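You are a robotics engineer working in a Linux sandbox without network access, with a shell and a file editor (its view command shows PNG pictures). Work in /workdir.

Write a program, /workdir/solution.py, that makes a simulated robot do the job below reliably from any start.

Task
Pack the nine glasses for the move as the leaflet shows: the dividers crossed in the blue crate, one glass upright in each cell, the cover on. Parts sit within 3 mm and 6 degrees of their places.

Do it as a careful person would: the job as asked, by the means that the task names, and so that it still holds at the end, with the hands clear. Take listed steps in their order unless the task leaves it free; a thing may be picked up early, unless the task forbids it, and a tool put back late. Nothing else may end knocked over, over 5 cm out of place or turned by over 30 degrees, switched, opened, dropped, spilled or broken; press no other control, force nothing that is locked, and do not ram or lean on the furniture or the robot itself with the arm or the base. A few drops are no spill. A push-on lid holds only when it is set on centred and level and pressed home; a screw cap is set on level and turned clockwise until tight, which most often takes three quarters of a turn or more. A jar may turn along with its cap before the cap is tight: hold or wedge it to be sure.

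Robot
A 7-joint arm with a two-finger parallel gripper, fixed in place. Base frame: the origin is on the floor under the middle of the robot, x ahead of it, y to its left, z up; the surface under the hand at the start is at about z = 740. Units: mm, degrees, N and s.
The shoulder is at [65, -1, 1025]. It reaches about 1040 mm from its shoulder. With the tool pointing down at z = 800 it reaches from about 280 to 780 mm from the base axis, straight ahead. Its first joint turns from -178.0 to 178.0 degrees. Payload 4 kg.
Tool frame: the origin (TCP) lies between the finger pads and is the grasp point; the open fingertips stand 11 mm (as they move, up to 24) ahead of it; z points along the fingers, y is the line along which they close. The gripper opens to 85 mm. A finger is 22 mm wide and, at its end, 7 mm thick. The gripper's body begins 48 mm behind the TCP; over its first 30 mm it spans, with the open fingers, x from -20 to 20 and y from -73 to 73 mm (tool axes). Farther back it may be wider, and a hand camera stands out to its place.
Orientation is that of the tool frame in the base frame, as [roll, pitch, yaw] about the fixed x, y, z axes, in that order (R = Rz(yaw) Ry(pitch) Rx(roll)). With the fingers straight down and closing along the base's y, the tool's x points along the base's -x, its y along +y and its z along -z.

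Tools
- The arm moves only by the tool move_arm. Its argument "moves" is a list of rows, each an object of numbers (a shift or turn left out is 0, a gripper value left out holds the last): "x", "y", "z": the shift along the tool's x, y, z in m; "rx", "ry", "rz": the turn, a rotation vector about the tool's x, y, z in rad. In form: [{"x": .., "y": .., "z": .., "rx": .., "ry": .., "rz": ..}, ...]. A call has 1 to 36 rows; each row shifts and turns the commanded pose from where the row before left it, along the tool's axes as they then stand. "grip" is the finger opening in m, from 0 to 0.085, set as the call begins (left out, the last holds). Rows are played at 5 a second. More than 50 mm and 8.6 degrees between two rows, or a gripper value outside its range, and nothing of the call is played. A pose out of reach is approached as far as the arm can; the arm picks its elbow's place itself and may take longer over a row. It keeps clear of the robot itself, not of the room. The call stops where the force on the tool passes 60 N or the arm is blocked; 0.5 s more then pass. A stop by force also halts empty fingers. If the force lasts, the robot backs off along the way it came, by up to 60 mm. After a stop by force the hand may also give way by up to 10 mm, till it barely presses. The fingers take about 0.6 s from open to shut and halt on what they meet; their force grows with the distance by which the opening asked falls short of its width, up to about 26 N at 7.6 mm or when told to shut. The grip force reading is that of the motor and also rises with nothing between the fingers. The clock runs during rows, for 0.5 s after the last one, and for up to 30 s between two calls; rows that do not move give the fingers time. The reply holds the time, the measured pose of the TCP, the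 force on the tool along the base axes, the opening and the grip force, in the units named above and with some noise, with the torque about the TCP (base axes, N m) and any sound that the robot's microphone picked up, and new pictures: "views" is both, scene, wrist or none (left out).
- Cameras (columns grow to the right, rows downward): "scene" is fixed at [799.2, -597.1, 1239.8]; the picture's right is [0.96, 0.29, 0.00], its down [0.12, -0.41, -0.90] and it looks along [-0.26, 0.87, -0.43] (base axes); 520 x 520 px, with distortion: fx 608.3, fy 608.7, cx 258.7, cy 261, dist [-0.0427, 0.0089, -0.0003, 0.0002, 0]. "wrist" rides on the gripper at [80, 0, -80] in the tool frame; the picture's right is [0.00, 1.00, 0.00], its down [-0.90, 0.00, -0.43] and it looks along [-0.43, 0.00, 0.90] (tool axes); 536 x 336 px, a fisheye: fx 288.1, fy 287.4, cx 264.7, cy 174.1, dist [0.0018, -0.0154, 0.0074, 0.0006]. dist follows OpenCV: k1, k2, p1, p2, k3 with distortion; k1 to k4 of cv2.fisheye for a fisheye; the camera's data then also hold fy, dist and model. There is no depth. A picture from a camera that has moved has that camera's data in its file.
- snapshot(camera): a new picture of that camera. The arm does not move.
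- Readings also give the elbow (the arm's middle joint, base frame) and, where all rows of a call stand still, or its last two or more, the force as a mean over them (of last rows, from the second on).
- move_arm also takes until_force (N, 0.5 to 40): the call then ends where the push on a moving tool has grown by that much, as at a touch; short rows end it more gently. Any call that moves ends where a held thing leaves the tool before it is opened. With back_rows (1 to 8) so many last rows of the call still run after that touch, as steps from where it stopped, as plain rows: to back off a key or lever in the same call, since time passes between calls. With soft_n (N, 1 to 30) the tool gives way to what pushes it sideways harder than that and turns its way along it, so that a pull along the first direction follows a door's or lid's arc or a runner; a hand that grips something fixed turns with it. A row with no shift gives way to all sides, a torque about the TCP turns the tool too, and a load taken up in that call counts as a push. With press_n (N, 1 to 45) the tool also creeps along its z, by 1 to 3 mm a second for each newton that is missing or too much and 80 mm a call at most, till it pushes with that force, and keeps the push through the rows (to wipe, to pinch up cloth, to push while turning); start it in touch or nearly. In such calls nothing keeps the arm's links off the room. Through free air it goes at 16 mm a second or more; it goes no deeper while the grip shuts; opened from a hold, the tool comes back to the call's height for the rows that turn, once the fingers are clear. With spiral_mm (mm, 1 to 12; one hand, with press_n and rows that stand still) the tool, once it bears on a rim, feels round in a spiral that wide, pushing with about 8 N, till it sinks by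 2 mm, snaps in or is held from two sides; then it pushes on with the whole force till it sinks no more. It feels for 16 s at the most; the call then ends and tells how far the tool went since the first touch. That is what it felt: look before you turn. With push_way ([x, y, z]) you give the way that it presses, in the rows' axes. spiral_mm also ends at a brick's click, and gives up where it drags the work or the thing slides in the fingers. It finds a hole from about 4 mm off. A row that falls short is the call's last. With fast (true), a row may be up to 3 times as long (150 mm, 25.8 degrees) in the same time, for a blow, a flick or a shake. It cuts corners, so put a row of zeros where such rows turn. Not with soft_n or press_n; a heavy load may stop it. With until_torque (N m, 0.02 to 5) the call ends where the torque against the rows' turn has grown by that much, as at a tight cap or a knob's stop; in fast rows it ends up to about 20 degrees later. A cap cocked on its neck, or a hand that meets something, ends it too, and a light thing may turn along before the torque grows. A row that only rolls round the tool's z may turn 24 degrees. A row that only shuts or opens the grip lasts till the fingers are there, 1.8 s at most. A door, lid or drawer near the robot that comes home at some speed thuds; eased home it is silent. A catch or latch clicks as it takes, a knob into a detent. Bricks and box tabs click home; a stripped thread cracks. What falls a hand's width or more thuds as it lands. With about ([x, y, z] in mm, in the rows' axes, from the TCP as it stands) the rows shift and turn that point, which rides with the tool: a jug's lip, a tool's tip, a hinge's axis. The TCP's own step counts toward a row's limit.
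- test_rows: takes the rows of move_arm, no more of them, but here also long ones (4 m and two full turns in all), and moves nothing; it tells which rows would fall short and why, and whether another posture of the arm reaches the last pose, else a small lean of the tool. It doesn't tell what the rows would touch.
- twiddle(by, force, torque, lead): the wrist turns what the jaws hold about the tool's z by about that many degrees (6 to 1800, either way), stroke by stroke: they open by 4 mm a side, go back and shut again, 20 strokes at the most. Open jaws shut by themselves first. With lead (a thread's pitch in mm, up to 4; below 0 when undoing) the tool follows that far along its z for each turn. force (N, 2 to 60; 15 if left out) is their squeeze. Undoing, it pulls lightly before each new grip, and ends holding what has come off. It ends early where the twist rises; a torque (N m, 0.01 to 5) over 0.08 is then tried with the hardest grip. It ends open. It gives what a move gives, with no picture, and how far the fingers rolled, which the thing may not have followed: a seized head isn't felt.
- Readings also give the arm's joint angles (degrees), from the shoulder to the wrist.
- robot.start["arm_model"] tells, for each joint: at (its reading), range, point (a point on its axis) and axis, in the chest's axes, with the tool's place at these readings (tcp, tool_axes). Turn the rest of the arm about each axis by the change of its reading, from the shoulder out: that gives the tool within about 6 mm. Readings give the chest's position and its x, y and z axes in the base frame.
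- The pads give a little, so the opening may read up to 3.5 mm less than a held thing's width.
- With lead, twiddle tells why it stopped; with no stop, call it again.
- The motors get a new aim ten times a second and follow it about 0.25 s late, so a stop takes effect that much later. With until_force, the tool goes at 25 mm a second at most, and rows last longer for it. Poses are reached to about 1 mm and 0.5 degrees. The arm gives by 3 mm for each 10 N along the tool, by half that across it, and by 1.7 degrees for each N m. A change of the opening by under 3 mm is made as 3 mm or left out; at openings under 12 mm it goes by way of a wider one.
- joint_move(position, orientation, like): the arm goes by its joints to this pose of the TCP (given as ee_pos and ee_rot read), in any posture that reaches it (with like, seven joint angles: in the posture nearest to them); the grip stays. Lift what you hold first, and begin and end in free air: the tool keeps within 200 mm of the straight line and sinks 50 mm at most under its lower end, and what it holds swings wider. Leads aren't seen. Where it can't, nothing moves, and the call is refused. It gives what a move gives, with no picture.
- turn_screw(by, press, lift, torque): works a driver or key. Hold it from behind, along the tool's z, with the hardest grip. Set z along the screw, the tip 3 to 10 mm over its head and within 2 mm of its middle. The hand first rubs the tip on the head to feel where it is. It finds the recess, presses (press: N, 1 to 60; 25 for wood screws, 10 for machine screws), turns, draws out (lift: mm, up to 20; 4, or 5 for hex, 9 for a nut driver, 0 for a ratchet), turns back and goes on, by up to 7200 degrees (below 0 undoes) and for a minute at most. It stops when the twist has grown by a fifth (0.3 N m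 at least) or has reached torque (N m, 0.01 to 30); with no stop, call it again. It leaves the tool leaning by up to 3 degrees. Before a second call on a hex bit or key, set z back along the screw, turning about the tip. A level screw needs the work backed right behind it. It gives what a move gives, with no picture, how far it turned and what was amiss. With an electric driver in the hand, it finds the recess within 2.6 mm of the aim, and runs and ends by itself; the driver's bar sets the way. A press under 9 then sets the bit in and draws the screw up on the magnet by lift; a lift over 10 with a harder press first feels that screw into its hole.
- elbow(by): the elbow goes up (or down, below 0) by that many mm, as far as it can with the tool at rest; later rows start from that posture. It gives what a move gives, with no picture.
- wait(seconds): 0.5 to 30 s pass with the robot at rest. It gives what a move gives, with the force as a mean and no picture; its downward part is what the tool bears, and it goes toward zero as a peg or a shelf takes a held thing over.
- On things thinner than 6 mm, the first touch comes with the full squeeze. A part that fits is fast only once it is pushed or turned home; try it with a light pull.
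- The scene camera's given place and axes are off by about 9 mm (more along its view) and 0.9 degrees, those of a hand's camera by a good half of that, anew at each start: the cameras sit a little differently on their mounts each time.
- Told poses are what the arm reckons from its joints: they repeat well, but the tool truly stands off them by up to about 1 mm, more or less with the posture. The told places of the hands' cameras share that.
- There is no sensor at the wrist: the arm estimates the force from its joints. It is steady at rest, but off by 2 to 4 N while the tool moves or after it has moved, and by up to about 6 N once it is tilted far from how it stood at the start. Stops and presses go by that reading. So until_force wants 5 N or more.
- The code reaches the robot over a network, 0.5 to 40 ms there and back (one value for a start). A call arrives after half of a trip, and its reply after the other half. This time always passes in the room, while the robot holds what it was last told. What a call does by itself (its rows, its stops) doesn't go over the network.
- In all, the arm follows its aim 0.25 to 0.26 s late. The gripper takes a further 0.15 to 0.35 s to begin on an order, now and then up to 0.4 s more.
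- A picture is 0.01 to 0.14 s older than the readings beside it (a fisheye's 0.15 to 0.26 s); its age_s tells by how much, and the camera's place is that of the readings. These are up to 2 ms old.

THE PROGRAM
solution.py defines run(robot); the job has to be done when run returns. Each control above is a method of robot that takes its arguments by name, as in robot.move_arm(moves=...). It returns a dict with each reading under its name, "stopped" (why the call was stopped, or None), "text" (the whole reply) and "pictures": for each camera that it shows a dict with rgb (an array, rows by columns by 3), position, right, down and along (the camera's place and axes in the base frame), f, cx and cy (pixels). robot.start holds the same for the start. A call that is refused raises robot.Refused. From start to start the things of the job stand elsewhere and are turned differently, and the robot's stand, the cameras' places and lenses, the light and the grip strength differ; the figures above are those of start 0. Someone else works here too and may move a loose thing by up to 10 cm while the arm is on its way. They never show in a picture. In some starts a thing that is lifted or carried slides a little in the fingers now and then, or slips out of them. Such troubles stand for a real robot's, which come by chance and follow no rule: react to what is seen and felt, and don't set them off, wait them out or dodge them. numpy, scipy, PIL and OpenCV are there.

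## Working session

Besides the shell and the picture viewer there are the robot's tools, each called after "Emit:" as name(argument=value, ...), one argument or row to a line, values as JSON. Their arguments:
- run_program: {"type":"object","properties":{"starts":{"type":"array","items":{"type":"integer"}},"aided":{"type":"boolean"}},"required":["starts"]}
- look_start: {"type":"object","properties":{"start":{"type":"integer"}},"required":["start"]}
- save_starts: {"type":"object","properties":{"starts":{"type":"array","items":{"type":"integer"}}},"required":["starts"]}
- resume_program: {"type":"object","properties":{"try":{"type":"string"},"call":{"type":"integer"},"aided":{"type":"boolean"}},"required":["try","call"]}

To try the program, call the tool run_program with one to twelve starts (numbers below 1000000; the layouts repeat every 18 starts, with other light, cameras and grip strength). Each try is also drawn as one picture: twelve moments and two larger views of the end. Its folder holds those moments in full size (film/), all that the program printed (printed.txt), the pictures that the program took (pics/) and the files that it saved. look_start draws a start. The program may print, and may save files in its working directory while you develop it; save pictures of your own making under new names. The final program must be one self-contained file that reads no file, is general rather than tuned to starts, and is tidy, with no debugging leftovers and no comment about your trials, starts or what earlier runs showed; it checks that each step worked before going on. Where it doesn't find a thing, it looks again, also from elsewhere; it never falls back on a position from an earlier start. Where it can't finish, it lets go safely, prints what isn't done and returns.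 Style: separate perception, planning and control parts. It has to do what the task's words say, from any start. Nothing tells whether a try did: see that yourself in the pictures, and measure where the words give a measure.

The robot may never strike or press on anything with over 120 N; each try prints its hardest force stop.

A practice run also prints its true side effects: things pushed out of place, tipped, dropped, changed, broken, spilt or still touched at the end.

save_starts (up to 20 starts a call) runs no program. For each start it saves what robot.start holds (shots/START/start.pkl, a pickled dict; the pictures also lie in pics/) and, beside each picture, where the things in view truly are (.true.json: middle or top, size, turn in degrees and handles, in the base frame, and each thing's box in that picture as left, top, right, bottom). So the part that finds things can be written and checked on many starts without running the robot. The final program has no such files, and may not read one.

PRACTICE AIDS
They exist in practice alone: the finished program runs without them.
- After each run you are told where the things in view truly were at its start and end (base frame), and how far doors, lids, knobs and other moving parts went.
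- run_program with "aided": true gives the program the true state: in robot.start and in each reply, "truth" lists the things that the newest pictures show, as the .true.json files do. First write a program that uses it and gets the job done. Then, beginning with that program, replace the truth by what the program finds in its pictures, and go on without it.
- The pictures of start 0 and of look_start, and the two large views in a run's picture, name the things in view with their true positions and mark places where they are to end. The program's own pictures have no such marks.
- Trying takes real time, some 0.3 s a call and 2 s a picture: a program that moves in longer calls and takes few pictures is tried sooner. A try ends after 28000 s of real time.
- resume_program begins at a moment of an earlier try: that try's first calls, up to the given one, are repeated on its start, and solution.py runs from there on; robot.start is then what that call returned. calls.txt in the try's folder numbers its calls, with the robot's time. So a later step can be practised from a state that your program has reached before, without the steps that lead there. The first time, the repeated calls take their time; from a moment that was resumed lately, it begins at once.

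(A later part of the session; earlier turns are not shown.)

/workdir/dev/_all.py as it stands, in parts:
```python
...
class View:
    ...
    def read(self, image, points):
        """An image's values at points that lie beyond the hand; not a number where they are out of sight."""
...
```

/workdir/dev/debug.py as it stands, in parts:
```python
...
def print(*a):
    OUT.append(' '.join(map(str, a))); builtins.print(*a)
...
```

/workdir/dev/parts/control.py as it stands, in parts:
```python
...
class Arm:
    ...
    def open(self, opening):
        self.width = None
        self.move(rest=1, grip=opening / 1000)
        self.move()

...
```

```bash
cd /workdir/dev; cat parts/crate.py parts/dividers.py parts/glasses.py parts/cover.py
```

```text
# --------------------------------------------------------------------------------------
# Perception: the crate, which also serves to calibrate the hand's camera
# --------------------------------------------------------------------------------------

def patches(mask, least):
    """The pixels of each connected patch of a mask, the largest first."""
    count, labels, stats, _ = cv2.connectedComponentsWithStats(mask.astype(np.uint8))
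    order = [k for k in 1 + np.argsort(-stats[1:, cv2.CC_STAT_AREA]) if stats[k, cv2.CC_STAT_AREA] >= least]
    return [np.argwhere(labels == k)[:, ::-1] for k in order]


def over_crate(points, crate):
    return np.abs(crate.inverse()(points)[..., :2]).max(axis=-1) < RIM_HALF


def spot_crate(view, rim):
    """Roughly where the largest blue thing in a view stands."""
    blue = patches(view.share("blue") > 0.4, 400)
    return view.on_level(blue[0], rim - 20).mean(axis=0) + 20 * UP if blue else None


def find_crate(view, rim):
    """The middle of the crate's rim and its turn, in a view from above."""
    for pixels in patches(view.share("blue") > 0.3, 2000)[:2]:
        middle, sides, angle = cv2.minAreaRect(view.on_level(pixels, rim - 10)[:, :2].astype(np.float32))
        if 160 < min(sides) and max(sides) < 240:
            fit = Fit([view], [(CRATE, "blue")], level([*middle, rim], angle), (20, 20, 15, 0, 0, 10), (14, 8, 4, 2))
            if fit.match > 0.5:
                return fit.pose
    return None


def calibrate(views, crate):
    """The camera's true seat on the hand and the crate's pose, from views of it all round."""
    slack = np.array([6, 6, 6, 0.6, 0.6, 0.6, 30, 30, 5, 10])

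    def place(values):
        values = values * slack
        for view in views:
            view.camera = view.told.nudged(values[:6])
        return values[:6], crate @ level(values[6:9], values[9])

    def errors(values):
        pose = place(values)[1]
        misses = np.concatenate([edge.misses(pose) for edge in edges]) / scale
        return np.r_[np.sign(misses) * np.sqrt(np.log1p(misses ** 2)) * scale, values]

    values = np.zeros(len(slack))
    for reach in (22, 12, 6, 3, 2):
        pose = place(values)[1]
        edges = [Edges(view, CRATE, "blue", pose, reach) for view in views]
        scale = max(0.5, reach / 4)
        values = least_squares(errors, values, max_nfev=15, x_scale="jac").x
    mount, pose = place(values)
    matches = [np.sum(np.abs(edge.misses(pose)) < 1.0) / max(edge.expected, 20) for edge in edges]
    return mount, pose, np.array(matches)


def refit_crate(views, crate, least=0.3):
    """The crate, which has a little play in its stops, as it stands in new views."""
    fit = Fit(views, [(CRATE, "blue")], crate, (1.5, 1.5, 0, 0, 0, 0.5), (5, 2))
    return fit.pose if fit.match > least else None
# --------------------------------------------------------------------------------------
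# Perception: the dividers
# --------------------------------------------------------------------------------------

def on_edge(divider):
    return abs(divider.R[2, 1]) < 0.14


def find_dividers(views, crate):
    """The dividers that stand on edge beside the crate, square to it."""
    top = crate.p[2] - RIM_HEIGHT + DIVIDER_HEIGHT
    found = []
    for yaw in (crate.yaw, crate.yaw + 90):
        points = grid(level(crate.p, yaw).at_height(top), 400, 400, 1.0)
        brown = agreed([view.read(view.brown, points) for view in views])
        strip, end = cv2.blur(brown, (int(DIVIDER_LENGTH), 3)), cv2.blur(brown, (20, 3))
        beside = np.maximum(np.roll(strip, 6, axis=0), np.roll(strip, -6, axis=0))
        beyond = np.maximum(np.roll(end, 100, axis=1), np.roll(end, -100, axis=1))
        score = strip - np.maximum(beside, beyond)
        while score.max() > 12:
            row, column = np.unravel_index(score.argmax(), score.shape)
            found.append((score.max(), level(points[row, column], yaw).raised(-DIVIDER_HEIGHT / 2)))
            score[max(row - 12, 0):row + 13, max(column - 150, 0):column + 151] = 0
    best = max((score for score, _ in found), default=0)
    return [pose for score, pose in found if score > 0.45 * best and not over_crate(pose.p, crate)]


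def find_stray_divider(views, near, others, board):
    """A divider in any attitude near a point: the one that best accounts for the brown that the others leave."""
    face = np.array(list(product(np.linspace(-84, 84, 9), [0], np.linspace(-23, 23, 4))))
    bodies = [other(DIVIDER.points * [1.02, 1.6, 1.04]) for other in others]
    gains = []
    for view in views:
        brown = np.clip(view.share("brown") / 0.2 - 0.75, 0, 1) * (view.share("green") > -0.2)
        gains.append(ndimage.gaussian_filter(brown * np.where(view.covered(bodies), 2.4, 3.0) - 2, 1.0))

    def placed(values):
        """Axes and middles for columns of x, y, height of the lowest corner, yaw, pitch and roll."""
        axes = Rotation.from_euler("ZYX", values[3:].T, degrees=True).as_matrix()
        return axes, values[:3].T - (axes[:, 2] @ DIVIDER.corners.T).min(axis=1, keepdims=True) * UP

    def cost(values):
        axes, middles = placed(values)
        points = face @ axes.transpose(0, 2, 1) + middles[:, None]
        facing = [0.5 + np.abs(np.sum(axes[..., 1] * unit(middles - view.camera.p), axis=1)) for view in views]
        gain = [sample(image, view.project(points)).mean(axis=1) for view, image in zip(views, gains)]
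        return -np.mean(np.multiply(facing, gain), axis=0)

    bounds = [(x - 100, x + 100) for x in near[:2]] + [(board - 12, board + 58), (-90, 90), (-25, 25), (-100, 100)]
    best = differential_evolution(cost, bounds, strategy="rand1bin", maxiter=250, popsize=100, tol=0, polish=False,
                                  mutation=(0.3, 0.7), recombination=0.9, updating="deferred", vectorized=True)
    axes, middles = placed(best.x[:, None])
    fit = Fit(views, [(DIVIDER, "brown")], Pose(axes[0], middles[0]), (3, 3, 3, 5, 3, 3), (6, 3, 2))
    known = any(np.all(np.abs(other.inverse()(fit.pose(face))[:, 1:]) < (5, 36)) for other in others)
    return fit.pose.raised(SHADED_EDGE) if fit.match > 0.5 and not known else None


def slots_up(views, divider):
    """Whether the top edge of a divider is notched at the places of its slots."""
    along = np.arange(-75.0, 75.1, 0.5)
    points = divider(np.outer(along, [1, 0, 0]) + (DIVIDER_HEIGHT / 2 - 8 * abs(divider.R[2, 1])) * UP)
    edge = agreed([view.read(view.brown, points) for view in views], least=1)
    dips = [edge[np.abs(along - slot) < 6].min() for slot in (-CELL_PITCH / 2, CELL_PITCH / 2)]
    return bool(np.mean(dips) < 0.65 * np.median(edge))


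def fit_divider(views, guess):
    """Fits a divider whose height is known."""
    return Fit(views, [(DIVIDER, "brown")], guess, (3, 2, 0, 0, 0, 1.5), (12, 5, 2))


def fit_flat_divider(views, guess):
    return Fit(views, [(DIVIDER, "brown")], guess, (3, 0.5, 3, 0, 2, 0), (12, 5, 2))


def fit_divider_top(views, guess):
    """Fits the top edge of a divider, with its height and slope, to views from two sides."""
    return Fit(views, [(DIVIDER_TOP, "brown")], guess, (0, 2, 4, 0, 3, 2), (8, 4, 2))
# --------------------------------------------------------------------------------------
# Perception: the glasses
# --------------------------------------------------------------------------------------

def lying_pose(point, angle):
    """A glass on its side with its mouth towards the angle; its x axis points up."""
    taper = np.degrees((GLASS_RADIUS - GLASS_FOOT) / GLASS_HEIGHT)
    axes = np.column_stack([UP, np.cross(direction(angle), UP), direction(angle)])
    return Pose(axes @ turn_by([0, taper, 0]), point)


def stands(glass):
    return abs(glass.R[2, 2]) > 0.7


def fit_glass(views, guess, board, slack, reaches, trust=0.0):
    """Fits a glass that rests on the board or on the table.

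    Its taper tells which way a lying one points; the guess is overruled only by a match that is better by trust.
    """
    if stands(guess):
        guesses, rise, free = [guess], GLASS_HEIGHT / 2, (slack, slack, 0, 0, 0, 0)
    else:
        guesses = [lying_pose(guess.p, angle_of(guess.R[:, 2]) + turn) for turn in (0, 180)]
        rise, free = (GLASS_RADIUS + GLASS_FOOT) / 2, (0, slack, slack, slack, 0, 0)
    fits = [Fit(views, [(GLASS, "green")], pose.at_height(floor + rise), free, reaches)
            for pose in guesses for floor in (board, board - BOARD_THICKNESS)]
    return max(fits, key=lambda fit: fit.match + trust * (fit.pose.R[:, 2] @ guess.R[:, 2] > 0))


def glass_mask(view):
    """Where a view shows green glass, with the highlights on it filled in."""
    green = (view.share("green") > 0.075).astype(np.uint8)
    closed = cv2.morphologyEx(green, cv2.MORPH_CLOSE, np.ones((5, 5), np.uint8))
    return ndimage.binary_fill_holes(closed).astype(np.float32)


def find_glasses(views, crate):
    """The glasses outside the crate, standing or lying, from the space that is green in all views."""
    board, step = crate.p[2] - RIM_HEIGHT, 3.0
    points = grid(crate.at_height(board), 690, 300, step)
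    outside = ~over_crate(points, crate)
    masks = [(view, glass_mask(view)) for view in views]
    low, middle, high = (outside * agreed([view.read(mask, points + rise * UP) for view, mask in masks], least)
                         for rise, least in ((18, 2), (40, 2), (62, 1)))
    x, y = np.meshgrid(*[np.arange(-15, 16) * step] * 2)
    shapes = [(np.minimum(low, np.minimum(middle, high)), np.hypot(x, y) < 23, None)]
    for angle in range(0, 180, 10):
        c, s, _ = direction(angle)
        shapes.append((low, (np.abs(x * c + y * s) < 39) & (np.abs(y * c - x * s) < 24), crate.yaw + angle))
    scores = np.array([cv2.filter2D(image, -1, shape / shape.sum()) for image, shape, _ in shapes])
    scores[0] += 0.2 * (scores[0] > 0.6)
    fits = []
    while scores.max() > 0.7 and len(fits) < 40:
        kind, row, column = np.unravel_index(scores.argmax(), scores.shape)
        point, angle = points[row, column], shapes[kind][2]
        fit = fit_glass(views, level(point) if angle is None else lying_pose(point, angle), board, 8, (6, 3, 2))
        fits.append(fit)
        if fit.match > 0.7:
            scores[:, np.linalg.norm((points - fit.pose.p)[..., :2], axis=-1) < 42] = 0
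        near = np.linalg.norm(points - point, axis=-1) < 12
        scores[slice(1) if angle is None else slice(1, None), near] = 0
    found = []
    for fit in sorted(fits, key=lambda fit: -fit.match):
        if fit.match > 0.5 and all(np.linalg.norm(fit.pose.p - other.p) > 42 for other in found):
            found.append(fit.pose)
    return found


def fit_rim(views, guess):
    """Fits the rim of a glass that stands in a cell."""
    return Fit(views, [(GLASS_RIM, "green")], guess, (3, 3, 0, 0, 0, 0), (8, 4, 2))


def stray_glass(view, glasses, around):
    """Whether there is green near a point that none of the known glasses accounts for."""
    known = view.covered(glass(GLASS.corners * 1.2) for glass in glasses)
    pixels = np.argwhere((view.share("green") > 0.11) & ~known)[:, ::-1]
    return np.sum(np.linalg.norm(view.on_level(pixels, around[2]) - around, axis=1) < 100) > 300


def fit_resting_glass(views, guess):
    """Fits a glass that rests at a known height between the fingers."""
    if stands(guess):
        return Fit(views, [(GLASS, "green"), (GLASS_RIM, "green")], guess, (3, 3, 0, 0, 0, 0), (12, 5, 2))
    return Fit(views, [(GLASS, "green")], guess, (0, 3, 3, 2, 0, 0), (12, 5, 2))


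def fit_held_glass(views, guess):
    """Fits a glass between pads that close along its y axis; it counts as slid only if that fits clearly better."""
    parts = [(GLASS, "green"), (GLASS_RIM, "green")]
    still = Fit(views, parts, guess, (1, 0, 1, 0, 1, 0), (3, 2))
    slid = Fit(views, parts, guess, (3, 0, 3, 0, 4, 0), (12, 5, 2))
    return slid if slid.match > still.match + 0.08 else still
# --------------------------------------------------------------------------------------
# Perception: the cover
# --------------------------------------------------------------------------------------

def fit_cover(views, guess, slack, reaches):
    return Fit(views, [(COVER, "light"), (KNOB, "blue")], guess, slack, reaches)


def find_cover(views, crate):
    """The middle of the cover's top face and its turn, starting from its blue knob."""
    board, step = crate.p[2] - RIM_HEIGHT, 3.0
    masks = [(view.share("blue") > 0.25).astype(np.float32) for view in views]
    radius = np.hypot(*np.meshgrid(*[np.arange(-15, 16) * step] * 2))
    knob, around = radius < KNOB_RADIUS - 2, (radius > KNOB_RADIUS + 12) & (radius < 45)
    spots = []
    for rise in (0, 17, 34, 51):
        points = grid(crate.at_height(board + COVER_HEIGHT + KNOB_HEIGHT - 4 + rise), 690, 400, step)
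        blue = agreed([view.read(mask, points) for view, mask in zip(views, masks)])
        score = cv2.filter2D(blue, -1, knob / knob.sum() - 2 * around / around.sum())
        spots.append((score.max(), points.reshape(-1, 3)[score.argmax()] + (4 - KNOB_HEIGHT) * UP))
    for score, point in sorted(spots, key=lambda spot: -spot[0]):
        if score > 0.5:
            near = sorted(views, key=lambda view: np.linalg.norm(view.project(point) - view.centre))[:2]
            fit = max((fit_cover(near, level(point, yaw), (8, 8, 8, 3, 3, 8), (10, 5, 2)) for yaw in range(0, 90, 10)),
                      key=lambda fit: fit.match)
            if fit.match > 0.5:
                return fit.pose
    return None


def fit_held_cover(views, guess):
    return Fit(views, [(COVER, "light")], guess, (3, 3, 3, 3, 3, 3), (14, 6, 2))
```

```bash
cd /workdir/dev; cat parts/plan.py parts/control.py; cat debug.py score.py build.py
```

```text
# --------------------------------------------------------------------------------------
# Planning: the places of the parts, and grasps that the arm can reach with room to spare
# --------------------------------------------------------------------------------------

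# The places in the crate's frame. Each divider's place tells whether its slots point up; the cells go row by row.
DIVIDER_SEATS = [(level([0, 0, DIVIDER_HEIGHT / 2 - FLOOR_DEPTH], yaw) @ level([0, side * CELL_PITCH / 2, 0]), yaw == 0)
                 for yaw in (0, -90) for side in (1, -1)]
GLASS_SEATS = [level([i * GLASS_PITCH, j * GLASS_PITCH, GLASS_HEIGHT / 2 - FLOOR_DEPTH])
               for j in (1, 0, -1) for i in (-1, 0, 1)]
COVER_PLACE = level([0, 0, COVER_SEAT])


def lying_frame(divider, flip):
    """For a fallen divider: z out of its upper face, y towards its top edge or, flipped, towards the other."""
    y, z = divider.R[:, 2] * (-1 if flip else 1), divider.R[:, 1] * np.copysign(1, divider.R[2, 1])
    return Pose(np.column_stack([np.cross(y, z), y, z]), divider.p)


def lift(part, below, crate):
    """How far a part has to rise for its underside, so far below its origin, to clear everything."""
    return max(crate.p[2] + CLEAR_HEIGHT + below - part.p[2], 30)


def clearance(tool, opening, obstacles, crate):
    """The least room between the hand and the obstacle points or the ends of the bench."""
    boxes = hand_boxes(opening)
    local = tool.inverse()(obstacles)
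    gaps = np.maximum(np.maximum(boxes[:, None, 0] - local, local - boxes[:, None, 1]), 0)
    corners = np.array([boxes[:, pick, [0, 1, 2]] for pick in np.ndindex(2, 2, 2)]).reshape(-1, 3)
    corners = (crate.inverse() @ tool)(corners)[:, :2]
    return min(np.linalg.norm(gaps, axis=-1).min(), (corners - BENCH_LOW).min(), (BENCH_HIGH - corners).min())


class Planner:
    """Chooses among tool poses by the arm's reach, the turn of its wrist and the room round the hand."""

    def __init__(self, start):
        model = start["arm_model"]
        joints = np.array(model["point"])
        self.shoulder = np.array(start["chest position"]) + [*joints[0, :2], joints[1, 2]]
        self.hand_length = np.linalg.norm(model["tcp"] - joints[5])
        self.upper_arm, self.forearm = np.linalg.norm(joints[[3, 5]] - joints[[1, 3]], axis=1)

    def bearing(self, point):
        """Direction of a point as seen from the arm's first joint."""
        return angle_of(point - self.shoulder)

    def wrist_turn(self, tool):
        """How far the hand is turned from pointing its camera away from the robot."""
        return wrap(tool.heading - self.bearing(tool.p))

    def stretch(self, tool):
        return np.linalg.norm(tool.backed(self.hand_length).p - self.shoulder) / (self.upper_arm + self.forearm)

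    def wrist_angles(self, tool):
        """The angles of the last three joints, from the hand back, with the elbow held up."""
        reach = tool.backed(self.hand_length).p - self.shoulder
        length = np.linalg.norm(reach)
        drop = np.arccos(np.clip((length ** 2 + self.forearm ** 2 - self.upper_arm ** 2) / (2 * length * self.forearm), -1, 1))
        forearm = tool_pose(reach, angle_of(reach), np.degrees(np.arccos(-reach[2] / length) - drop))
        return np.abs(Rotation.from_matrix(tool.R.T @ forearm.R).as_euler("ZYZ", degrees=True))

    def reachable(self, tool):
        roll, bend, twist = self.wrist_angles(tool)
        wrist_free = abs(self.wrist_turn(tool)) < 152 and roll < 170 and bend > 15 and twist < 115
        return wrist_free and 0.37 < self.stretch(tool) < 0.95

    def outwards(self, point, angle, period):
        """Of the headings that differ from an angle by whole periods, the one that points most away from the robot."""
        return self.bearing(point) + wrap(angle - self.bearing(point), period)

    def viewpoint(self, target, distance, heading, tilt, seat):
        """The tool pose from which the hand's camera looks at a point, drawn in as far as the reach asks."""
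        tool = tool_pose(np.zeros(3), heading, tilt)
        tool = tool.shifted(target - (tool @ seat)([0, 0, distance]))
        for _ in range(30):
            if self.stretch(tool) > 0.93:
                tool = tool.shifted(-10 * direction(self.bearing(tool.p)))
            elif self.stretch(tool) < 0.42:
                tool = tool.shifted(10 * direction(self.bearing(tool.p)))
        return tool

    def cost(self, tools, rise, opening=None, obstacles=None, crate=None):
        """How ill these poses suit the arm, if it also has to rise from them; infinite if they will not do."""
        if not all(self.reachable(tool) and self.reachable(tool.raised(rise)) for tool in tools):
            return np.inf
        room = 20 if obstacles is None else min(clearance(tool, opening, obstacles, crate) for tool in tools)
        if room < 2:
            return np.inf
        return 25 * max(12 - room, 0) + max(self.wrist_angles(tool) @ [0.5, 0, 0.3] for tool in tools)

    @staticmethod
    def cheapest(options):
        cost, choice = min(options, key=lambda option: option[0], default=(np.inf, None))
        return choice if np.isfinite(cost) else None

    def turned_seat(self, crate, seat, held, turns, hover):
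        """Of the turns of a part that fill its place equally well, the one that suits the wrist."""
        seats = [seat @ level(np.zeros(3), turn) for turn in turns]
        return self.cheapest((self.cost([crate @ seat @ held.inverse()], hover), seat) for seat in seats)

    def divider_grasp(self, divider, obstacles, crate, opening=DIVIDER_OPENING, depths=(8, -4, -12)):
        """By the top edge between the slots, as far towards one end as fits, so that the camera sees that end."""
        options = []
        for heading, tilt, depth in product((0, 180), TILTS, depths):
            point = (12 - tilt / 3) * direction(heading) + (DIVIDER_HEIGHT / 2 - depth) * UP
            grasp = divider @ tool_pose(point, heading, tilt)
            cost = self.cost([grasp], DIVIDER_RISE, opening, obstacles, crate)
            options.append((cost + 8 * tilt - 25 * depth, grasp))
        return self.cheapest(options)

    def righting(self, divider, obstacles, crate):
        """For a divider that leans on another: a way over that one's top on which the fingers tip it upright."""
        upright = level(divider([0, 0, -DIVIDER_HEIGHT / 2]), divider.yaw).raised(DIVIDER_HEIGHT / 2)
        grasp = self.divider_grasp(upright, obstacles, crate, depths=(-14,))
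        near = np.linalg.norm((obstacles - divider([0, 0, DIVIDER_HEIGHT / 2]))[:, :2], axis=1) < 35
        tops = obstacles[near, 2].max(initial=crate.p[2] - RIM_HEIGHT + DIVIDER_HEIGHT)
        if grasp is None or divider.R[2, 2] < 0.6 or divider([0, 0, DIVIDER_HEIGHT / 2])[2] < tops + 3.5:
            return None
        tips = grasp([(x, 0, fingertip(DIVIDER_OPENING)) for x in (-11, 11)])
        lowest = tops + 1.5 + grasp.p[2] - tips[:, 2].min()
        swings = [DIVIDER_HEIGHT * (unit(UP + s * (divider.R[:, 2] - UP)) - UP) for s in np.linspace(1, 0, 5)]
        return [grasp.shifted(swing).at_height(max(grasp.p[2] + swing[2], lowest)) for swing in swings]

    def steepening(self, divider, obstacles, crate):
        """For a divider that leans low on another: a way for the shut fingers that pushes its foot nearer to that one."""
        foot, run = divider([0, 0, -DIVIDER_HEIGHT / 2]), DIVIDER_HEIGHT * divider.R[:, 2] * [1, 1, 0]
        if not 0.5 < divider.R[2, 2] < 0.9 or foot[2] < crate.p[2] - RIM_HEIGHT + 9:
            return None
        options = []
        for turn, tilt in product((90, 270), TILTS):
            beside = tool_pose(foot - 19 * unit(run) - 4 * UP, divider.yaw + turn, tilt).backed(fingertip(0))
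            way = [beside, beside.shifted(run - 5 * unit(run))]
            options.append((self.cost(way, 50, 0, obstacles, crate) + 8 * tilt, way))
        return self.cheapest(options)

    def scooping(self, flat, cover, obstacles, crate):
        """For a divider that overhangs the cover: a grasp with a finger under it, and the poses of both once it stands."""
        spot = cover.inverse()(flat([0, DIVIDER_HEIGHT / 2 - OVERHANG + 5, 0]))
        if spot[2] < -5 or np.abs(spot[:2]).max() < COVER_HALF:
            return None
        upright = level(flat([0, -DIVIDER_HEIGHT / 2, 0]), flat.yaw).at_height(cover.p[2] + DIVIDER_HEIGHT / 2)
        options = []
        for slope in (30, 40):
            edge = flat @ Pose(turn_by([slope - 90, 0, 0]), [0, DIVIDER_HEIGHT / 2, -DIVIDER_THICKNESS / 2])
            taken = edge @ level([0, 2.5 - SCOOP_OPENING / 2, -DIVIDER_HEIGHT / 2])
            if grasp := self.divider_grasp(taken, obstacles, crate, SCOOP_OPENING, depths=(-4.5,)):
                goal = upright @ taken.inverse() @ grasp
                cost = self.cost([grasp, grasp.backed(60), goal.raised(20)], 20, SCOOP_OPENING, obstacles, crate)
                options.append((cost + 5 * slope, (grasp, goal, upright)))
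        return self.cheapest(options)

    def laying_out(self, flat, cover, obstacles, crate):
        """For a fallen divider: a grasp across its long edges, and the pose that lays it on an edge of the cover."""
        spot = [0, COVER_HALF + OVERHANG - DIVIDER_HEIGHT / 2, DIVIDER_THICKNESS / 2]
        places = [cover @ level(np.zeros(3), side) @ level(np.add(spot, [shift, 0, 0]))
                  for side, shift in product((0, 90, 180, 270), (0, -35, 35))]
        places = [place for place in places if self.scooping(place, cover, obstacles, crate)]
        options = []
        for place, heading, tilt in product(places, (0, 180), range(0, 45, 6)):
            tip = [0, 0, 11 * np.sin(np.radians(tilt)) - DIVIDER_THICKNESS / 2 - 0.5 - tilt / 12]
            grip = tool_pose(tip, heading, tilt).backed(fingertip(DIVIDER_HEIGHT))
            cost = max(self.cost([flat @ grip], lift(flat, 5, crate), FLAT_OPENING, obstacles, crate),
                       self.cost([place @ grip], 45, FLAT_OPENING, obstacles, crate))
            options.append((cost + 8 * tilt + np.linalg.norm(place.p - cover.p), (flat @ grip, place @ grip)))
        return self.cheapest(options) if flat.R[2, 2] > 0.85 else None

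    def dragging(self, flat, obstacles, crate):
        """For a fallen divider that lies close to something: a way for the shut fingers that drags it clear."""
        beside = level(flat.p, flat.yaw).inverse()(obstacles)
        beside = beside[np.abs(beside[:, 0]) < 40, 1]
        shift = max(range(-25, 26, 5), key=lambda y: np.abs(beside - y).min(initial=50) - abs(y) / 10)
        options = []
        for turn, tilt in product((0, 90, 180, 270), TILTS):
            press = tool_pose(flat.p, flat.yaw + turn, tilt).backed(fingertip(0))
            way = [press, press.shifted(shift * direction(flat.yaw + 90))]
            options.append((self.cost(way, 50, 0, obstacles, crate) + 8 * tilt, way))
        return self.cheapest(options) if shift else None

    def glass_grasp(self, glass, seat, obstacles, crate):
        """From above, just under the rim, with the fingers where the neighbours leave most room."""
        options = []
        for tilt in TILTS:
            grip = tool_pose([0, 0, GLASS_HEIGHT / 2 - 12 + tilt / 9], 0, tilt).backed(10)
            if self.turned_seat(crate, seat, grip.inverse(), DIAGONALS, GLASS_HOVER + 10) is not None:
                for turn in np.arange(0, 360, 7.5):
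                    grasp = level(glass.p, crate.yaw + turn) @ grip
                    rise = lift(glass, GLASS_HEIGHT / 2, crate)
                    options.append((self.cost([grasp], rise, GLASS_OPENING, obstacles, crate) + 8 * tilt, grasp))
        return self.cheapest(options)

    def standing_up(self, glass, obstacles, crate):
        """For a glass that lies on the stage: a slanted grasp, and its upright pose after a quarter turn."""
        if np.any(np.abs(crate.inverse()(glass.p)[:2] - STAGE_MIDDLE) > STAGE_HALF + 20):
            return None
        heading = angle_of(-glass.R[:, 2])
        grasp = tool_pose(glass([4, 0, 8]), heading, 48)
        upright = level(glass.p, heading).at_height(crate.p[2] - RIM_HEIGHT + GLASS_HEIGHT / 2)
        tools = [grasp, upright @ glass.inverse() @ grasp]
        tools += [tool.backed(60) for tool in tools]
        return (grasp, upright) if np.isfinite(self.cost(tools, 20, GLASS_OPENING, obstacles, crate)) else None

    def bringing_over(self, glass, obstacles, crate):
        """For a lying glass: a grasp across it or by its ends, its opening, and a pose to lay it on the stage."""
        height = crate.p[2] - RIM_HEIGHT + (GLASS_RADIUS + GLASS_FOOT) / 2
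        places = []
        for shift in sorted(np.ndindex(3, 5), key=lambda k: abs(k[0] - 1) + abs(k[1] - 2)):
            spot = crate([*(STAGE_MIDDLE + STAGE_HALF * (np.array(shift) / [1, 2] - 1)), 0])
            if np.linalg.norm((obstacles - spot)[:, :2], axis=1).min() > 70:
                for turn in (0, 20, -20, 90, -90):
                    place = lying_pose(spot, crate.yaw + turn).at_height(height)
                    ready = self.standing_up(place, obstacles, crate) is not None
                    places.append((place, len(places) + abs(turn) + 400 * (not ready)))
            if sum(extra < 400 for _, extra in places) >= 4:
                break
        options, rise = [], lift(glass, GLASS_RADIUS, crate)
        for turn, tilt in product((0, 90, 180, 270), TILTS):
            opening = END_OPENING if turn % 180 else GLASS_OPENING - 4
            grasp = tool_pose(glass.p, angle_of(glass.R[:, 2]) + turn, tilt).backed(10)
            if np.isfinite(self.cost([grasp], rise, opening, obstacles, crate)):
                for place, extra in places:
                    cost = self.cost([grasp, place @ glass.inverse() @ grasp], rise, opening, obstacles, crate)
                    options.append((cost + extra + 8 * tilt + 150 * bool(turn % 180), (grasp, opening, place)))
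        return self.cheapest(options)

    def cover_grasp(self, cover, crate):
        """By the knob, with the fingers leaning outwards as far as the reach asks."""
        heading, rise = self.bearing(cover.p) - cover.yaw, lift(cover, COVER_HEIGHT, crate)
        for tilt in range(0, 50, 5):
            grasp = cover @ tool_pose([0, 0, KNOB_HEIGHT + min(tilt / 10, 2)], heading, tilt)
            if self.stretch(grasp.raised(rise)) < 0.93:
                return grasp
        return None
# --------------------------------------------------------------------------------------
# Control: the arm
# --------------------------------------------------------------------------------------

class Setback(Exception):
    """A step did not go as planned; it may be tried again."""


class Arm:
    """Moves the tool to poses given in the base frame, and takes pictures."""

    def __init__(self, robot, planner):
        self.robot, self.planner = robot, planner
        self.note(robot.start)
        self.seat = self.pose.inverse() @ told_pose(robot.start["pictures"]["wrist"])
        self.mount = np.zeros(6)
        self.width = None

    def note(self, reply):
        self.pose = Pose(Rotation.from_euler("xyz", reply["ee_rot"], degrees=True).as_matrix(), reply["ee_pos"])
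        self.opening = reply["opening"]
        self.joints = reply["joint angles"]
        self.stopped = reply["stopped"]

    @property
    def contorted(self):
        """Whether the shoulder has swung far round, the elbow far down or the wrist has flipped over."""
        swing = wrap(self.joints[0] - self.planner.bearing(self.pose.p))
        return abs(swing) > 90 or abs(self.joints[2]) > 100 or self.joints[5] < 12

    def unwind(self, height):
        """Takes the empty hand up to a height, and the arm into its plain posture: elbow up, wrist untwisted."""
        self.rise(height)
        bearing = self.planner.bearing(self.pose.p)
        home = level(self.planner.shoulder + 400 * direction(bearing)).at_height(height)
        with suppress(self.robot.Refused):
            self.note(self.robot.joint_move(position=home.p.tolist(), orientation=[180.0, 0.0, bearing],
                                            like=[bearing, *PLAIN_POSTURE]))

    def rows(self, start, goal, step):
        """Rows from one pose to another; the hand turns the way that its last joint allows.

        With a part in it, the hand's lean turns along, so that the part stays level. Empty, it leans
        over by the shortest way, which keeps the wrist from straightening.
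        """
        planner = self.planner
        wound = planner.wrist_turn(start)
        if abs(wound) > 160:
            wound = self.joints[6] + wrap(wound - self.joints[6])
        turn = planner.wrist_turn(goal) - wound + wrap(planner.bearing(goal.p) - planner.bearing(start.p))
        swing = 0 if self.width is None else turn
        lean = turn_z(-swing) @ goal.lean - start.lean
        count = int(max(np.linalg.norm(goal.p - start.p) / step, (abs(turn) + np.linalg.norm(lean)) / 7.5)) + 1
        weights = np.ones(count) if count < 3 else np.r_[0.5, np.ones(count - 1), 0.5]
        rows, last = [], start
        for s in np.cumsum(weights) / weights.sum():
            upright = tool_pose(start.p + s * (goal.p - start.p), start.heading + s * turn)
            pose = Pose(turn_by(turn_z(s * swing) @ (start.lean + s * lean)) @ upright.R, upright.p)
            change = last.inverse() @ pose
            values = np.r_[change.p / 1000, Rotation.from_matrix(change.R).as_rotvec()]
            rows.append(dict(zip(("x", "y", "z", "rx", "ry", "rz"), map(float, values))))
            last = pose
        return rows

    def play(self, goals, step, rest, **options):
        """Goes through the poses in straight lines; tells whether the move was stopped."""
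        rows, last = [], self.pose
        for goal in goals:
            rows += self.rows(last, goal, step)
            last = goal
        rows += [{"x": 0.0}] * rest
        for first in range(0, len(rows), 36):
            self.note(self.robot.move_arm(moves=rows[first:first + 36], **options))
            if self.stopped:
                break
        stopped = self.stopped
        if self.width is not None:
            if stopped:
                self.note(self.robot.wait(seconds=0.5))
            if self.opening < self.width - min(self.width / 2, 6):
                self.width = None
                raise Setback("the part slipped out of the fingers")
        return bool(stopped)

    def move(self, *goals, step=40.0, rest=2, **options):
        if self.play(goals, step, rest, **options):
            raise Setback("a move through free air was stopped")

    def touch(self, goal):
        """Goes slowly towards a pose; tells whether it met something."""
        return self.play([goal], 5.0, 0, until_force=8)

    def settle(self, goal, tolerance=0.3):
        """Goes to a pose nearby and trims away what the tool is still off it."""
        for _ in range(4):
            error = self.pose.inverse() @ goal
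            if np.linalg.norm(error.p) < tolerance and error.angle < tolerance:
                return
            self.move(goal, step=20.0)
        if np.linalg.norm(self.pose.p - goal.p) > 2:
            raise Setback("the arm cannot reach the pose")

    def rise(self, height):
        if self.pose.p[2] < height - 5:
            self.move(self.pose.at_height(height), step=25.0, rest=0)

    def travel(self, goal, height, opening=None):
        """Goes to a pose by way of a safe height."""
        self.rise(height)
        way = [goal.at_height(height)] if goal.p[2] < height - 5 else []
        self.move(*way, goal, rest=3, **({} if opening is None else {"grip": opening / 1000}))

    def open(self, opening):
        self.width = None
        self.move(rest=1, grip=opening / 1000)
        self.move()

    def shut(self, width):
        """Shuts the fingers on a part of about this width."""
        self.open(0.0)
        if not -min(width / 2, 4) < self.opening - width < 3:
            raise Setback("the fingers did not close on the part")
        self.width = self.opening

    def view(self, camera="wrist"):
        return View(self.robot.snapshot(camera=camera)["pictures"][camera], self.seat, self.opening, self.mount)


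# ---- development wrapper (never part of the final program) ----
import pickle, sys, traceback, builtins
np.set_printoptions(precision=1, suppress=True, linewidth=200)
OUT, LOG, STATE = [], [], {}
def print(*a):
    OUT.append(' '.join(map(str, a))); builtins.print(*a)
def note(*a):
    OUT.append('    ' + ' '.join(map(str, a)))
def stack():
    f, names = sys._getframe(2), []
    while f:
        if isinstance(f.f_locals.get('self'), Job) and f.f_code.co_name[0] != '<': names.append(f.f_code.co_name)
        f = f.f_back
    return '/'.join(names[::-1][1:])
class Spy:
    def __init__(self, robot): self.r, self.start, self.Refused, self.seen = robot, robot.start, robot.Refused, {}
    def __getattr__(self, name):
        def call(**k):
            rep = getattr(self.r, name)(**k); arm = STATE['job'].arm; STATE['n'] = STATE.get('n', 0) + 1
            STATE['truth'] = rep.get('truth', [])
            if name == 'snapshot':
                pic = dict(rep['pictures'][k['camera']]); job = STATE['job']
                pic['rgb'] = cv2.imencode('.png', pic['rgb'])[1]
                LOG.append(dict(tag=stack(), pic=pic, truth=rep.get('truth'), R=arm.pose.R, p=arm.pose.p, opening=arm.opening, seat=(arm.seat.R, arm.seat.p), mount=arm.mount,
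                                crate=None if job.crate is None else (job.crate.R, job.crate.p), call=STATE['n']))
                q = STATE.get('q', [0] * 7); m = job.planner.wrist_angles(arm.pose); LOG[-1]['q'] = q
                note(f"#{len(LOG) - 1} call {STATE['n']} {stack()}", f'JOINTS {q} model {m[::-1]}' if np.abs(np.abs(q[4:]) - m[::-1]).max() > 25 or abs(q[6]) > 155 or q[5] < 12 else '')
            else:
                if name == 'joint_move': note('UNWIND', STATE.get('q'), '->', rep['joint angles'], rep['ee_pos'])
                if rep['stopped'] or 'until_force' in k or rep.get('sound') or 'sound' in rep['text']:
                    note(f"call {STATE['n']} t={rep['time_s']} {stack()} p={rep['ee_pos']} F={rep['wrist_force']} op={rep['opening']} stop={str(rep['stopped'])[:60]} {rep.get('sound', '')}")
                elif 'short' in rep['text'] or 'reach' in rep['text']: note(f"call {STATE['n']} {stack()} SHORT", rep['text'].replace('\n', ' ')[200:700])
                STATE['q'] = rep['joint angles']; STATE.setdefault('elbows', []).append(rep['elbow']); STATE['t0'] = STATE.get('t', 0)
                if rep['time_s'] - STATE['t0'] > 1.5 + 0.25 * len(k.get('moves', [])) + (9 if 'until_force' in k else 0): note(f"call {STATE['n']} SLOW {rep['time_s'] - STATE['t0']:.1f} rows {len(k.get('moves', []))}")
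                STATE['j7'] = max(STATE.get('j7', 0), abs(rep['joint angles'][6])) if STATE['n'] > 3 else 0; STATE['t'] = rep['time_s']
            return rep
        return call
_fitted = fitted
def fitted(fit, least, trouble):
    near = min(STATE['truth'], key=lambda t: np.linalg.norm(t['centre'] - fit.pose.p), default=None)
    e = STATE['job'].crate.inverse() @ fit.pose
    note(f"  fit {fit.match:.2f} [{trouble[:22]}] in crate {e.p} up {np.degrees(e.R[2, :2])}", '' if near is None else f"- truth {fit.pose.p - near['centre']} tilt {near['tilt']}")
    return _fitted(fit, least, trouble)
_top = fit_divider_top
def fit_divider_top(views, guess):
    f = _top(views, guess); e = guess.inverse() @ f.pose; note(f'  top {f.match:.2f} {e.p} {e.angle:.1f}'); return f
_run = run
def run(robot):
    init = Job.__init__
    def spy_init(self, r): STATE['job'] = self; init(self, r)
    Job.__init__ = spy_init
    nb = Job.note_bench
    def spy_bench(self, views):
        nb(self, views); c = self.crate.inverse()
        note('crate', self.crate.p, round(self.crate.yaw, 2), 'mount', self.arm.mount, 'cover', None if self.cover is None else c(self.cover.p), 'dividers', [(int(c(d.p)[0]), u) for d, u in self.dividers])
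        note('glasses', len(self.glasses), [(*c(g.p)[:2].round().astype(int).tolist(), 'up' if stands(g) else int(angle_of(g.R[:, 2]))) for g in self.glasses])
    Job.note_bench = spy_bench
    try: _run(Spy(robot))
    except Exception: print(traceback.format_exc())
    finally:
        E = STATE['job'].crate.inverse()(STATE['elbows']); print('elbow', E.min(0).round(), 'time', STATE.get('t'), 'j7', STATE.get('j7'), 'pics', len(LOG))
        pickle.dump(LOG, open('log.pkl', 'wb')); open('out.txt', 'w').write('\n'.join(OUT))
_off = Job.cover_offset
def spy_offset(self):
    o = _off(self); T = {t['name']: np.array(t['centre']) for t in STATE['truth']}
    tr = turn_z(-self.crate.yaw) @ (T['crate cover'] - T['glass crate']) if 'crate cover' in T and 'glass crate' in T else None
    note('  COVER', None if o is None else (o.p, round(o.angle, 1)), 'truth', tr); return o
Job.cover_offset = spy_offset
_cell = Job.note_cell
def spy_cell(self, views, cell):
    s = _cell(self, views, cell); T = [np.array(t['centre']) for t in STATE['truth'] if t['name'] == 'glass crate']
    G = [np.array(t['centre']) for t in STATE['truth'] if 'juice' in t['name']]
    if T and G:
        w = level(T[0], self.crate.yaw)(GLASS_SEATS[cell].p); e = (min(G, key=lambda g: np.linalg.norm((g - w)[:2])) - w)[:2]
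        note(f'  CELL {cell} views {len(views)} seen {-s[:2]} {np.linalg.norm(s):.1f} true {e} {np.linalg.norm(e):.1f}')
    return s
Job.note_cell = spy_cell
from lib import *
for f in sorted(glob.glob(f'/workdir/runs/{sys.argv[1]}_*/log.pkl')):
    r=f.split('/')[-2]; L=pickle.load(open(f,'rb'))
    def last(name,n):
        for l in L[::-1]:
            T=[t for t in l['truth'] or [] if name in t['name']]
            if len(T)>=n: return T
        return []
    K=last('glass crate',1)[0]; D=last('divider',4); G=last('juice',9); V=last('cover',1)
    C=level(K['centre'],K['yaw']); C=level(K['centre'],-45+wrap(K['yaw']+45,90)); inv=C.inverse()
    off=lambda ts,seats:[min(np.linalg.norm((inv(t['centre'])-s.p)[:2]) for s in seats) for t in ts]
    print(r,'div',np.round(off(D,[s for s,_ in DIVIDER_SEATS]),1),{t['centre'][2] for t in D},'glass',np.round(sorted(off(G,GLASS_SEATS))[-3:],1),{(t['centre'][2],t['tilt']) for t in G},
          'cover',np.round(off(V,[COVER_PLACE]),1),[(t['centre'][2],wrap(t['yaw']-K['yaw'],90),t['tilt']) for t in V],
          'shifts',sum('shift_glass' in l['tag'] and 'go' in l['tag'] for l in L),sum('shift_cover' in l['tag'] for l in L))
import sys
ORDER='head consts geom shapes camera crate dividers glasses cover plan control job'.split()
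parts=[open(f'/workdir/dev/parts/{p}.py').read().strip('\n')+'\n' for p in ORDER]
src=parts[0]+'\n'+'\n\n'.join(parts[1:])
if 'final' not in sys.argv:
    src+=open('/workdir/dev/debug.py').read()
    for extra in sys.argv[1:]: src+='\n'+open(extra).read()
open('/workdir/solution.py','w').write(src); compile(src,'solution.py','exec'); print(len(src.splitlines()),'lines')
```

```bash
cd /workdir; grep -h "CELL" runs/022_start62/out.txt | head -60; echo; cd dev; python score.py 022; python score.py 016 2>/dev/null | head; ls ../runs | awk -F_ '{print $1}' | uniq -c
```

```text
      CELL 0 views 1 seen [0.  0.1] 0.1 true [-0.8  0.1] 0.9
      CELL 1 views 1 seen [ 0.5 -0.7] 0.8 true [ 0.1 -1. ] 1.0
      CELL 2 views 1 seen [-0.5 -1.2] 1.3 true [-0.9 -1.1] 1.4
      CELL 3 views 1 seen [-0.3  0.9] 0.9 true [-0.9  0.3] 0.9
      CELL 4 views 1 seen [-1.4 -0.4] 1.4 true [-2. -1.] 2.2
      CELL 5 views 1 seen [-0.8  0.1] 0.8 true [-1.  -0.2] 1.0
      CELL 6 views 1 seen [-0.7 -0.4] 0.8 true [-1.1 -0.8] 1.4
      CELL 7 views 1 seen [-0.2 -0.5] 0.5 true [-1.2 -0.9] 1.5
      CELL 8 views 1 seen [-0.4  1.2] 1.2 true [-1.2  0.9] 1.5
      CELL 0 views 2 seen [-0.6 -0.3] 0.7 true [0.2 0.1] 0.3
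      CELL 1 views 2 seen [-0.5 -0.8] 1.0 true [ 0.2 -1.1] 1.1
      CELL 2 views 2 seen [-1.8 -0.9] 2.0 true [-0.9 -1.2] 1.5
      CELL 3 views 2 seen [-0.8  0.7] 1.1 true [-0.9  0.2] 1.0
      CELL 4 views 2 seen [-2.5 -0.1] 2.5 true [-2. -1.] 2.2
      CELL 5 views 2 seen [-2.1  0.5] 2.1 true [-1.1 -0.2] 1.1
      CELL 6 views 2 seen [-0.8 -0.2] 0.9 true [-1.1 -0.8] 1.4
      CELL 7 views 2 seen [-1.   0.2] 1.0 true [-1.2 -0.9] 1.5
      CELL 8 views 2 seen [-1.5  2. ] 2.5 true [-1.2  0.9] 1.5
      CELL 4 views 1 seen [2.  0.9] 2.2 true [ 2. -1.] 2.2
      CELL 4 views 1 seen [ 1.4 -0. ] 1.4 true [ 2. -2.] 2.8
      CELL 8 views 1 seen [ 2.  -0.5] 2.1 true [ 1.8 -1.1] 2.2
      CELL 8 views 1 seen [0.8 1.5] 1.7 true [ 0.8 -0.1] 0.8
      CELL 8 views 1 seen [0.2 0.2] 0.3 true [ 0.8 -1.1] 1.4

022_start54 div [1.1 0.2 1.4 1.4] {782.0} glass [0.9 1.  1.1] {(796.0, 0)} cover [1.] [(828.0, 0.0, 0)] shifts 1 0
022_start55 div [1.1 1.1 0.2 0.9] {782.0} glass [1.  1.1 2.3] {(796.0, 0)} cover [1.4] [(828.0, 0.0, 0)] shifts 2 0
022_start56 div [1.1 0.2 0.2 0.9] {782.0} glass [  1.4   1.4 416.8] {(796.0, 0), (764.0, 89)} cover [383.9] [(794.0, -12.0, 0)] shifts 0 0
022_start57 div [0.2 1.1 1.1 0.9] {782.0} glass [1.5 2.  2. ] {(796.0, 0)} cover [1.] [(828.0, 0.0, 0)] shifts 0 0
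022_start58 div [1.1 0.2 0.2 0.9] {782.0} glass [1.1 1.3 1.3] {(796.0, 0)} cover [1.] [(828.0, 0.0, 0)] shifts 1 0
022_start59 div [0.2 0.2 0.9 0.2] {782.0} glass [1.3 1.3 1.4] {(796.0, 0)} cover [1.4] [(828.0, 0.0, 0)] shifts 1 0
022_start60 div [1.4 1.1 0.2 1.1] {782.0} glass [1.1 1.3 2. ] {(796.0, 0)} cover [1.4] [(828.0, 0.0, 0)] shifts 2 0
022_start61 div [0.2 0.2 1.1 0.2] {782.0} glass [1.1 1.5 1.5] {(796.0, 0)} cover [1.] [(828.0, 0.0, 0)] shifts 3 0
022_start62 div [0.2 1.1 1.6 0.9] {782.0} glass [1.5 1.5 2.8] {(796.0, 0)} cover [0.] [(828.0, 0.0, 0)] shifts 5 0
022_start63 div [0.2 1.6 1.4 1.1] {782.0} glass [1.3 1.3 2.1] {(796.0, 0)} cover [1.4] [(828.0, 0.0, 0)] shifts 0 0
016_start39 div [1.1 1.1 1.1 0.9] {782.0} glass [269.7 275.2 294.1] {(791.0, 0)} cover [405.4] [(794.0, -41.0, 0)] shifts 0 0
016_start40 div [0.2 1.1 0.2 1.1] {782.0} glass [266.2 330.6 409.6] {(791.0, 0), (764.0, 89)} cover [401.8] [(794.0, 8.0, 0)] shifts 0 0
016_start41 div [0.2 1.1 0.2 0.2] {782.0} glass [276.6 300.1 308.9] {(791.0, 0)} cover [398.2] [(794.0, 28.0, 0)] shifts 0 0
016_start43 div [1.6 0.2 1.1 1.4] {782.0} glass [332.7 335.5 416.3] {(791.0, 0), (764.0, 89)} cover [407.9] [(794.0, -4.0, 0)] shifts 0 0
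016_start46 div [0.2 0.2 0.9 0.2] {782.0} glass [275.2 298.9 307.8] {(791.0, 0)} cover [385.5] [(794.0, 19.0, 0)] shifts 0 0
016_start47 div [1.1 0.2 1.1 0.2] {782.0} glass [284.8 361.9 416.9] {(791.0, 0), (764.0, 89), (779.0, 0)} cover [408.9] [(794.0, -9.0, 0)] shifts 0 0
016_start49 div [  0.2   1.1   0.2 205.3] {777.0, 782.0} glass [246.1 328.  336.9] {(791.0, 0)} cover [413.6] [(794.0, -17.0, 0)] shifts 0 0
016_start51 div [0.2 1.6 1.1 0.2] {782.0} glass [276.  276.5 299.9] {(791.0, 0)} cover [379.8] [(794.0, -7.0, 0)] shifts 0 0
      1 002
      1 003
      1 004
      1 005
      4 006
      4 007
      6 008
      6 009
      8 010
      4 011
     10 012
      6 013
      1 014
      1 015
      8 016
      4 017
      1 018
      1 019
      6 020
      6 021
     10 022
      5 025
```

```bash
cd /workdir/dev; cat > cellstat.py <<'E'
import re,glob,sys,numpy as np
np.set_printoptions(precision=2,suppress=True,linewidth=200)
first=[];two=[];after=[]
for run in sys.argv[1:]:
  for f in sorted(glob.glob(f'/workdir/runs/{run}_*/out.txt')):
    seen=set();prev={}
    for m in re.finditer(r'CELL (\d) views (\d) seen \[(.*?)\] \S+ true \[(.*?)\]',open(f).read()):
        c,v=int(m[1]),int(m[2]); s=np.array(m[3].split(),float); t=np.array(m[4].split(),float)
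        if np.linalg.norm(t)>8: continue
        if v==2: two.append((*s,*t,*prev.get(c,(np.nan,)*4)[:2]))
        elif c not in seen: first.append((*s,*t,c)); seen.add(c)
        else: after.append((*s,*t,*prev[c]))
        prev[c]=(*s,*t)
for n,a in (('first',first),('two',two),('after',after)):
    a=np.array(a); print(n,len(a),'true mean',a[:,2:4].mean(0),'sd',a[:,2:4].std(0),'seen sd',a[:,:2].std(0),'seen-true mean',(a[:,:2]-a[:,2:4]).mean(0),'sd',(a[:,:2]-a[:,2:4]).std(0),'top',np.sort(np.hypot(a[:,2],a[:,3]))[-8:])
a=np.array(two); m=(a[:,:2]+a[:,4:6])/2; print('avg - true',np.nanmean(m-a[:,2:4],0),np.nanstd(m-a[:,2:4],0),'two-one',np.nanmean(a[:,:2]-a[:,4:6],0),np.nanstd(a[:,:2]-a[:,4:6],0))
print(np.array(after))
a=np.array(first)
for c in range(9): print(c,a[a[:,4]==c,:4].mean(0),a[a[:,4]==c,:4].std(0))
E
python cellstat.py 012 022 020 021 010
```

```text
first 161 true mean [-0.75  0.  ] sd [0.89 0.78] seen sd [0.72 0.67] seen-true mean [0.74 0.04] sd [0.49 0.43] top [2.47 2.5  2.68 2.9  2.92 3.01 3.14 3.38]
two 153 true mean [-0.69 -0.16] sd [0.76 0.74] seen sd [0.75 0.84] seen-true mean [-0.15  0.27] sd [0.67 0.59] top [2.24 2.3  2.3  2.33 2.4  2.47 2.47 2.55]
after 34 true mean [ 0.09 -0.44] sd [1.07 0.6 ] seen sd [0.83 0.72] seen-true mean [0.2  0.68] sd [0.58 0.73] top [1.5  1.63 1.66 2.   2.11 2.24 2.56 2.83]
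avg - true [0.26 0.22] [0.54 0.46] two-one [-0.81  0.09] [0.51 0.51]
[[-0.4  0.2 -0.1  0.1 -1.5 -0.2 -2.1  0. ]
 [ 0.2 -0.2  0.   0.   0.6  1.6  0.   2. ]
 [ 0.5 -0.6 -0.1 -1.1 -0.5  2.  -1.1  0.9]
 [-0.6  0.6 -0.9  0.3  1.2 -1.6  1.1 -1.7]
 [ 0.2  0.3  0.   0.   0.9  1.8  0.   2. ]
 [-0.2 -0.7 -0.8 -0.1  1.5 -0.6  0.2 -0.1]
 [-0.4  1.  -1.3  0.1 -1.6  0.6 -3.2  1.1]
 [ 0.8 -0.   0.1 -0.8 -2.  -0.2 -2.9  0.3]
 [ 0.5  0.9  0.7 -0.1  1.  -1.7 -0.2 -2.1]
 [ 0.6  0.3  0.9 -1.2 -2.3  0.  -2.1 -0.2]
 [ 2.   0.9  2.  -1.  -2.5 -0.1 -2.  -1. ]
 [ 1.4 -0.   2.  -2.   2.   0.9  2.  -1. ]
 [ 2.  -0.5  1.8 -1.1 -1.5  2.  -1.2  0.9]
 [ 0.8  1.5  0.8 -0.1  2.  -0.5  1.8 -1.1]
 [ 0.2  0.2  0.8 -1.1  0.8  1.5  0.8 -0.1]
 [-0.4 -0.3 -0.9 -0.  -1.8  0.1 -2.9  0. ]
 [ 1.3 -0.1  0.  -0.8 -1.8  0.1 -3.   0.2]
 [ 0.6 -0.2  1.1 -1.2 -2.5 -0.1 -1.9 -0.2]
 [ 0.7  0.6  1.1 -0.1 -2.1  0.9 -0.9  0.9]
 [ 0.8  0.4  2.  -0.1 -2.8  0.6 -1.  -0.1]
 [ 1.7 -0.1  0.8  0.  -1.8  1.5 -1.1  1. ]
 [ 0.   0.5  1.  -0.1  1.7 -0.1  0.8  0. ]
 [ 0.6  0.3 -0.1 -0.1 -1.   2.   0.1  0.9]
 [-1.4  0.6 -2.2 -1.3  1.7  1.2  0.9  0.7]
 [-0.6 -1.3 -1.1 -1.   1.2  0.9 -0.1  1. ]
 [-0.7  1.4 -0.9  0.9 -2.2  0.7 -0.9  0.7]
 [ 0.6 -1.6  0.1 -1.1 -0.7  1.4 -0.9  0.9]
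 [-0.5 -0.4 -0.9 -0.1  0.6 -1.6  0.1 -1.1]
 [ 0.   0.7 -0.2 -0.4  1.9 -0.   0.8 -0.3]
 [-0.3  0.8  0.   0.  -2.3  0.5 -2.   1. ]
 [ 1.5 -0.3  1.1 -0.1 -1.5  2.3 -1.   0.9]
 [-0.4  1.6 -1.3  0.1 -1.9 -1.2 -2.3 -0.9]
 [-0.3  0.5 -1.4 -0.9 -0.4  1.6 -1.3  0.1]
 [-0.8  1.  -0.9 -0.6 -2.4  0.8 -1.9  0.4]]
0 [-0.05 -0.24 -0.67 -0.23] [0.58 0.52 0.7  0.75]
1 [ 0.32 -0.3  -0.33 -0.19] [0.71 0.56 0.92 0.77]
2 [-0.07  0.11 -0.57  0.07] [0.64 0.54 0.75 0.72]
3 [-0.03 -0.16 -0.67 -0.07] [0.84 0.62 1.15 0.73]
4 [ 0.04  0.34 -0.61  0.22] [0.78 0.73 0.89 0.85]
5 [ 0.08  0.14 -0.68 -0.09] [0.89 0.63 0.92 0.77]
6 [-0.18 -0.12 -1.04 -0.09] [0.68 0.45 0.7  0.6 ]
7 [-0.19  0.22 -1.23  0.22] [0.69 0.59 0.79 0.84]
8 [ 0.02  0.43 -0.96  0.19] [0.47 0.84 0.74 0.82]
```

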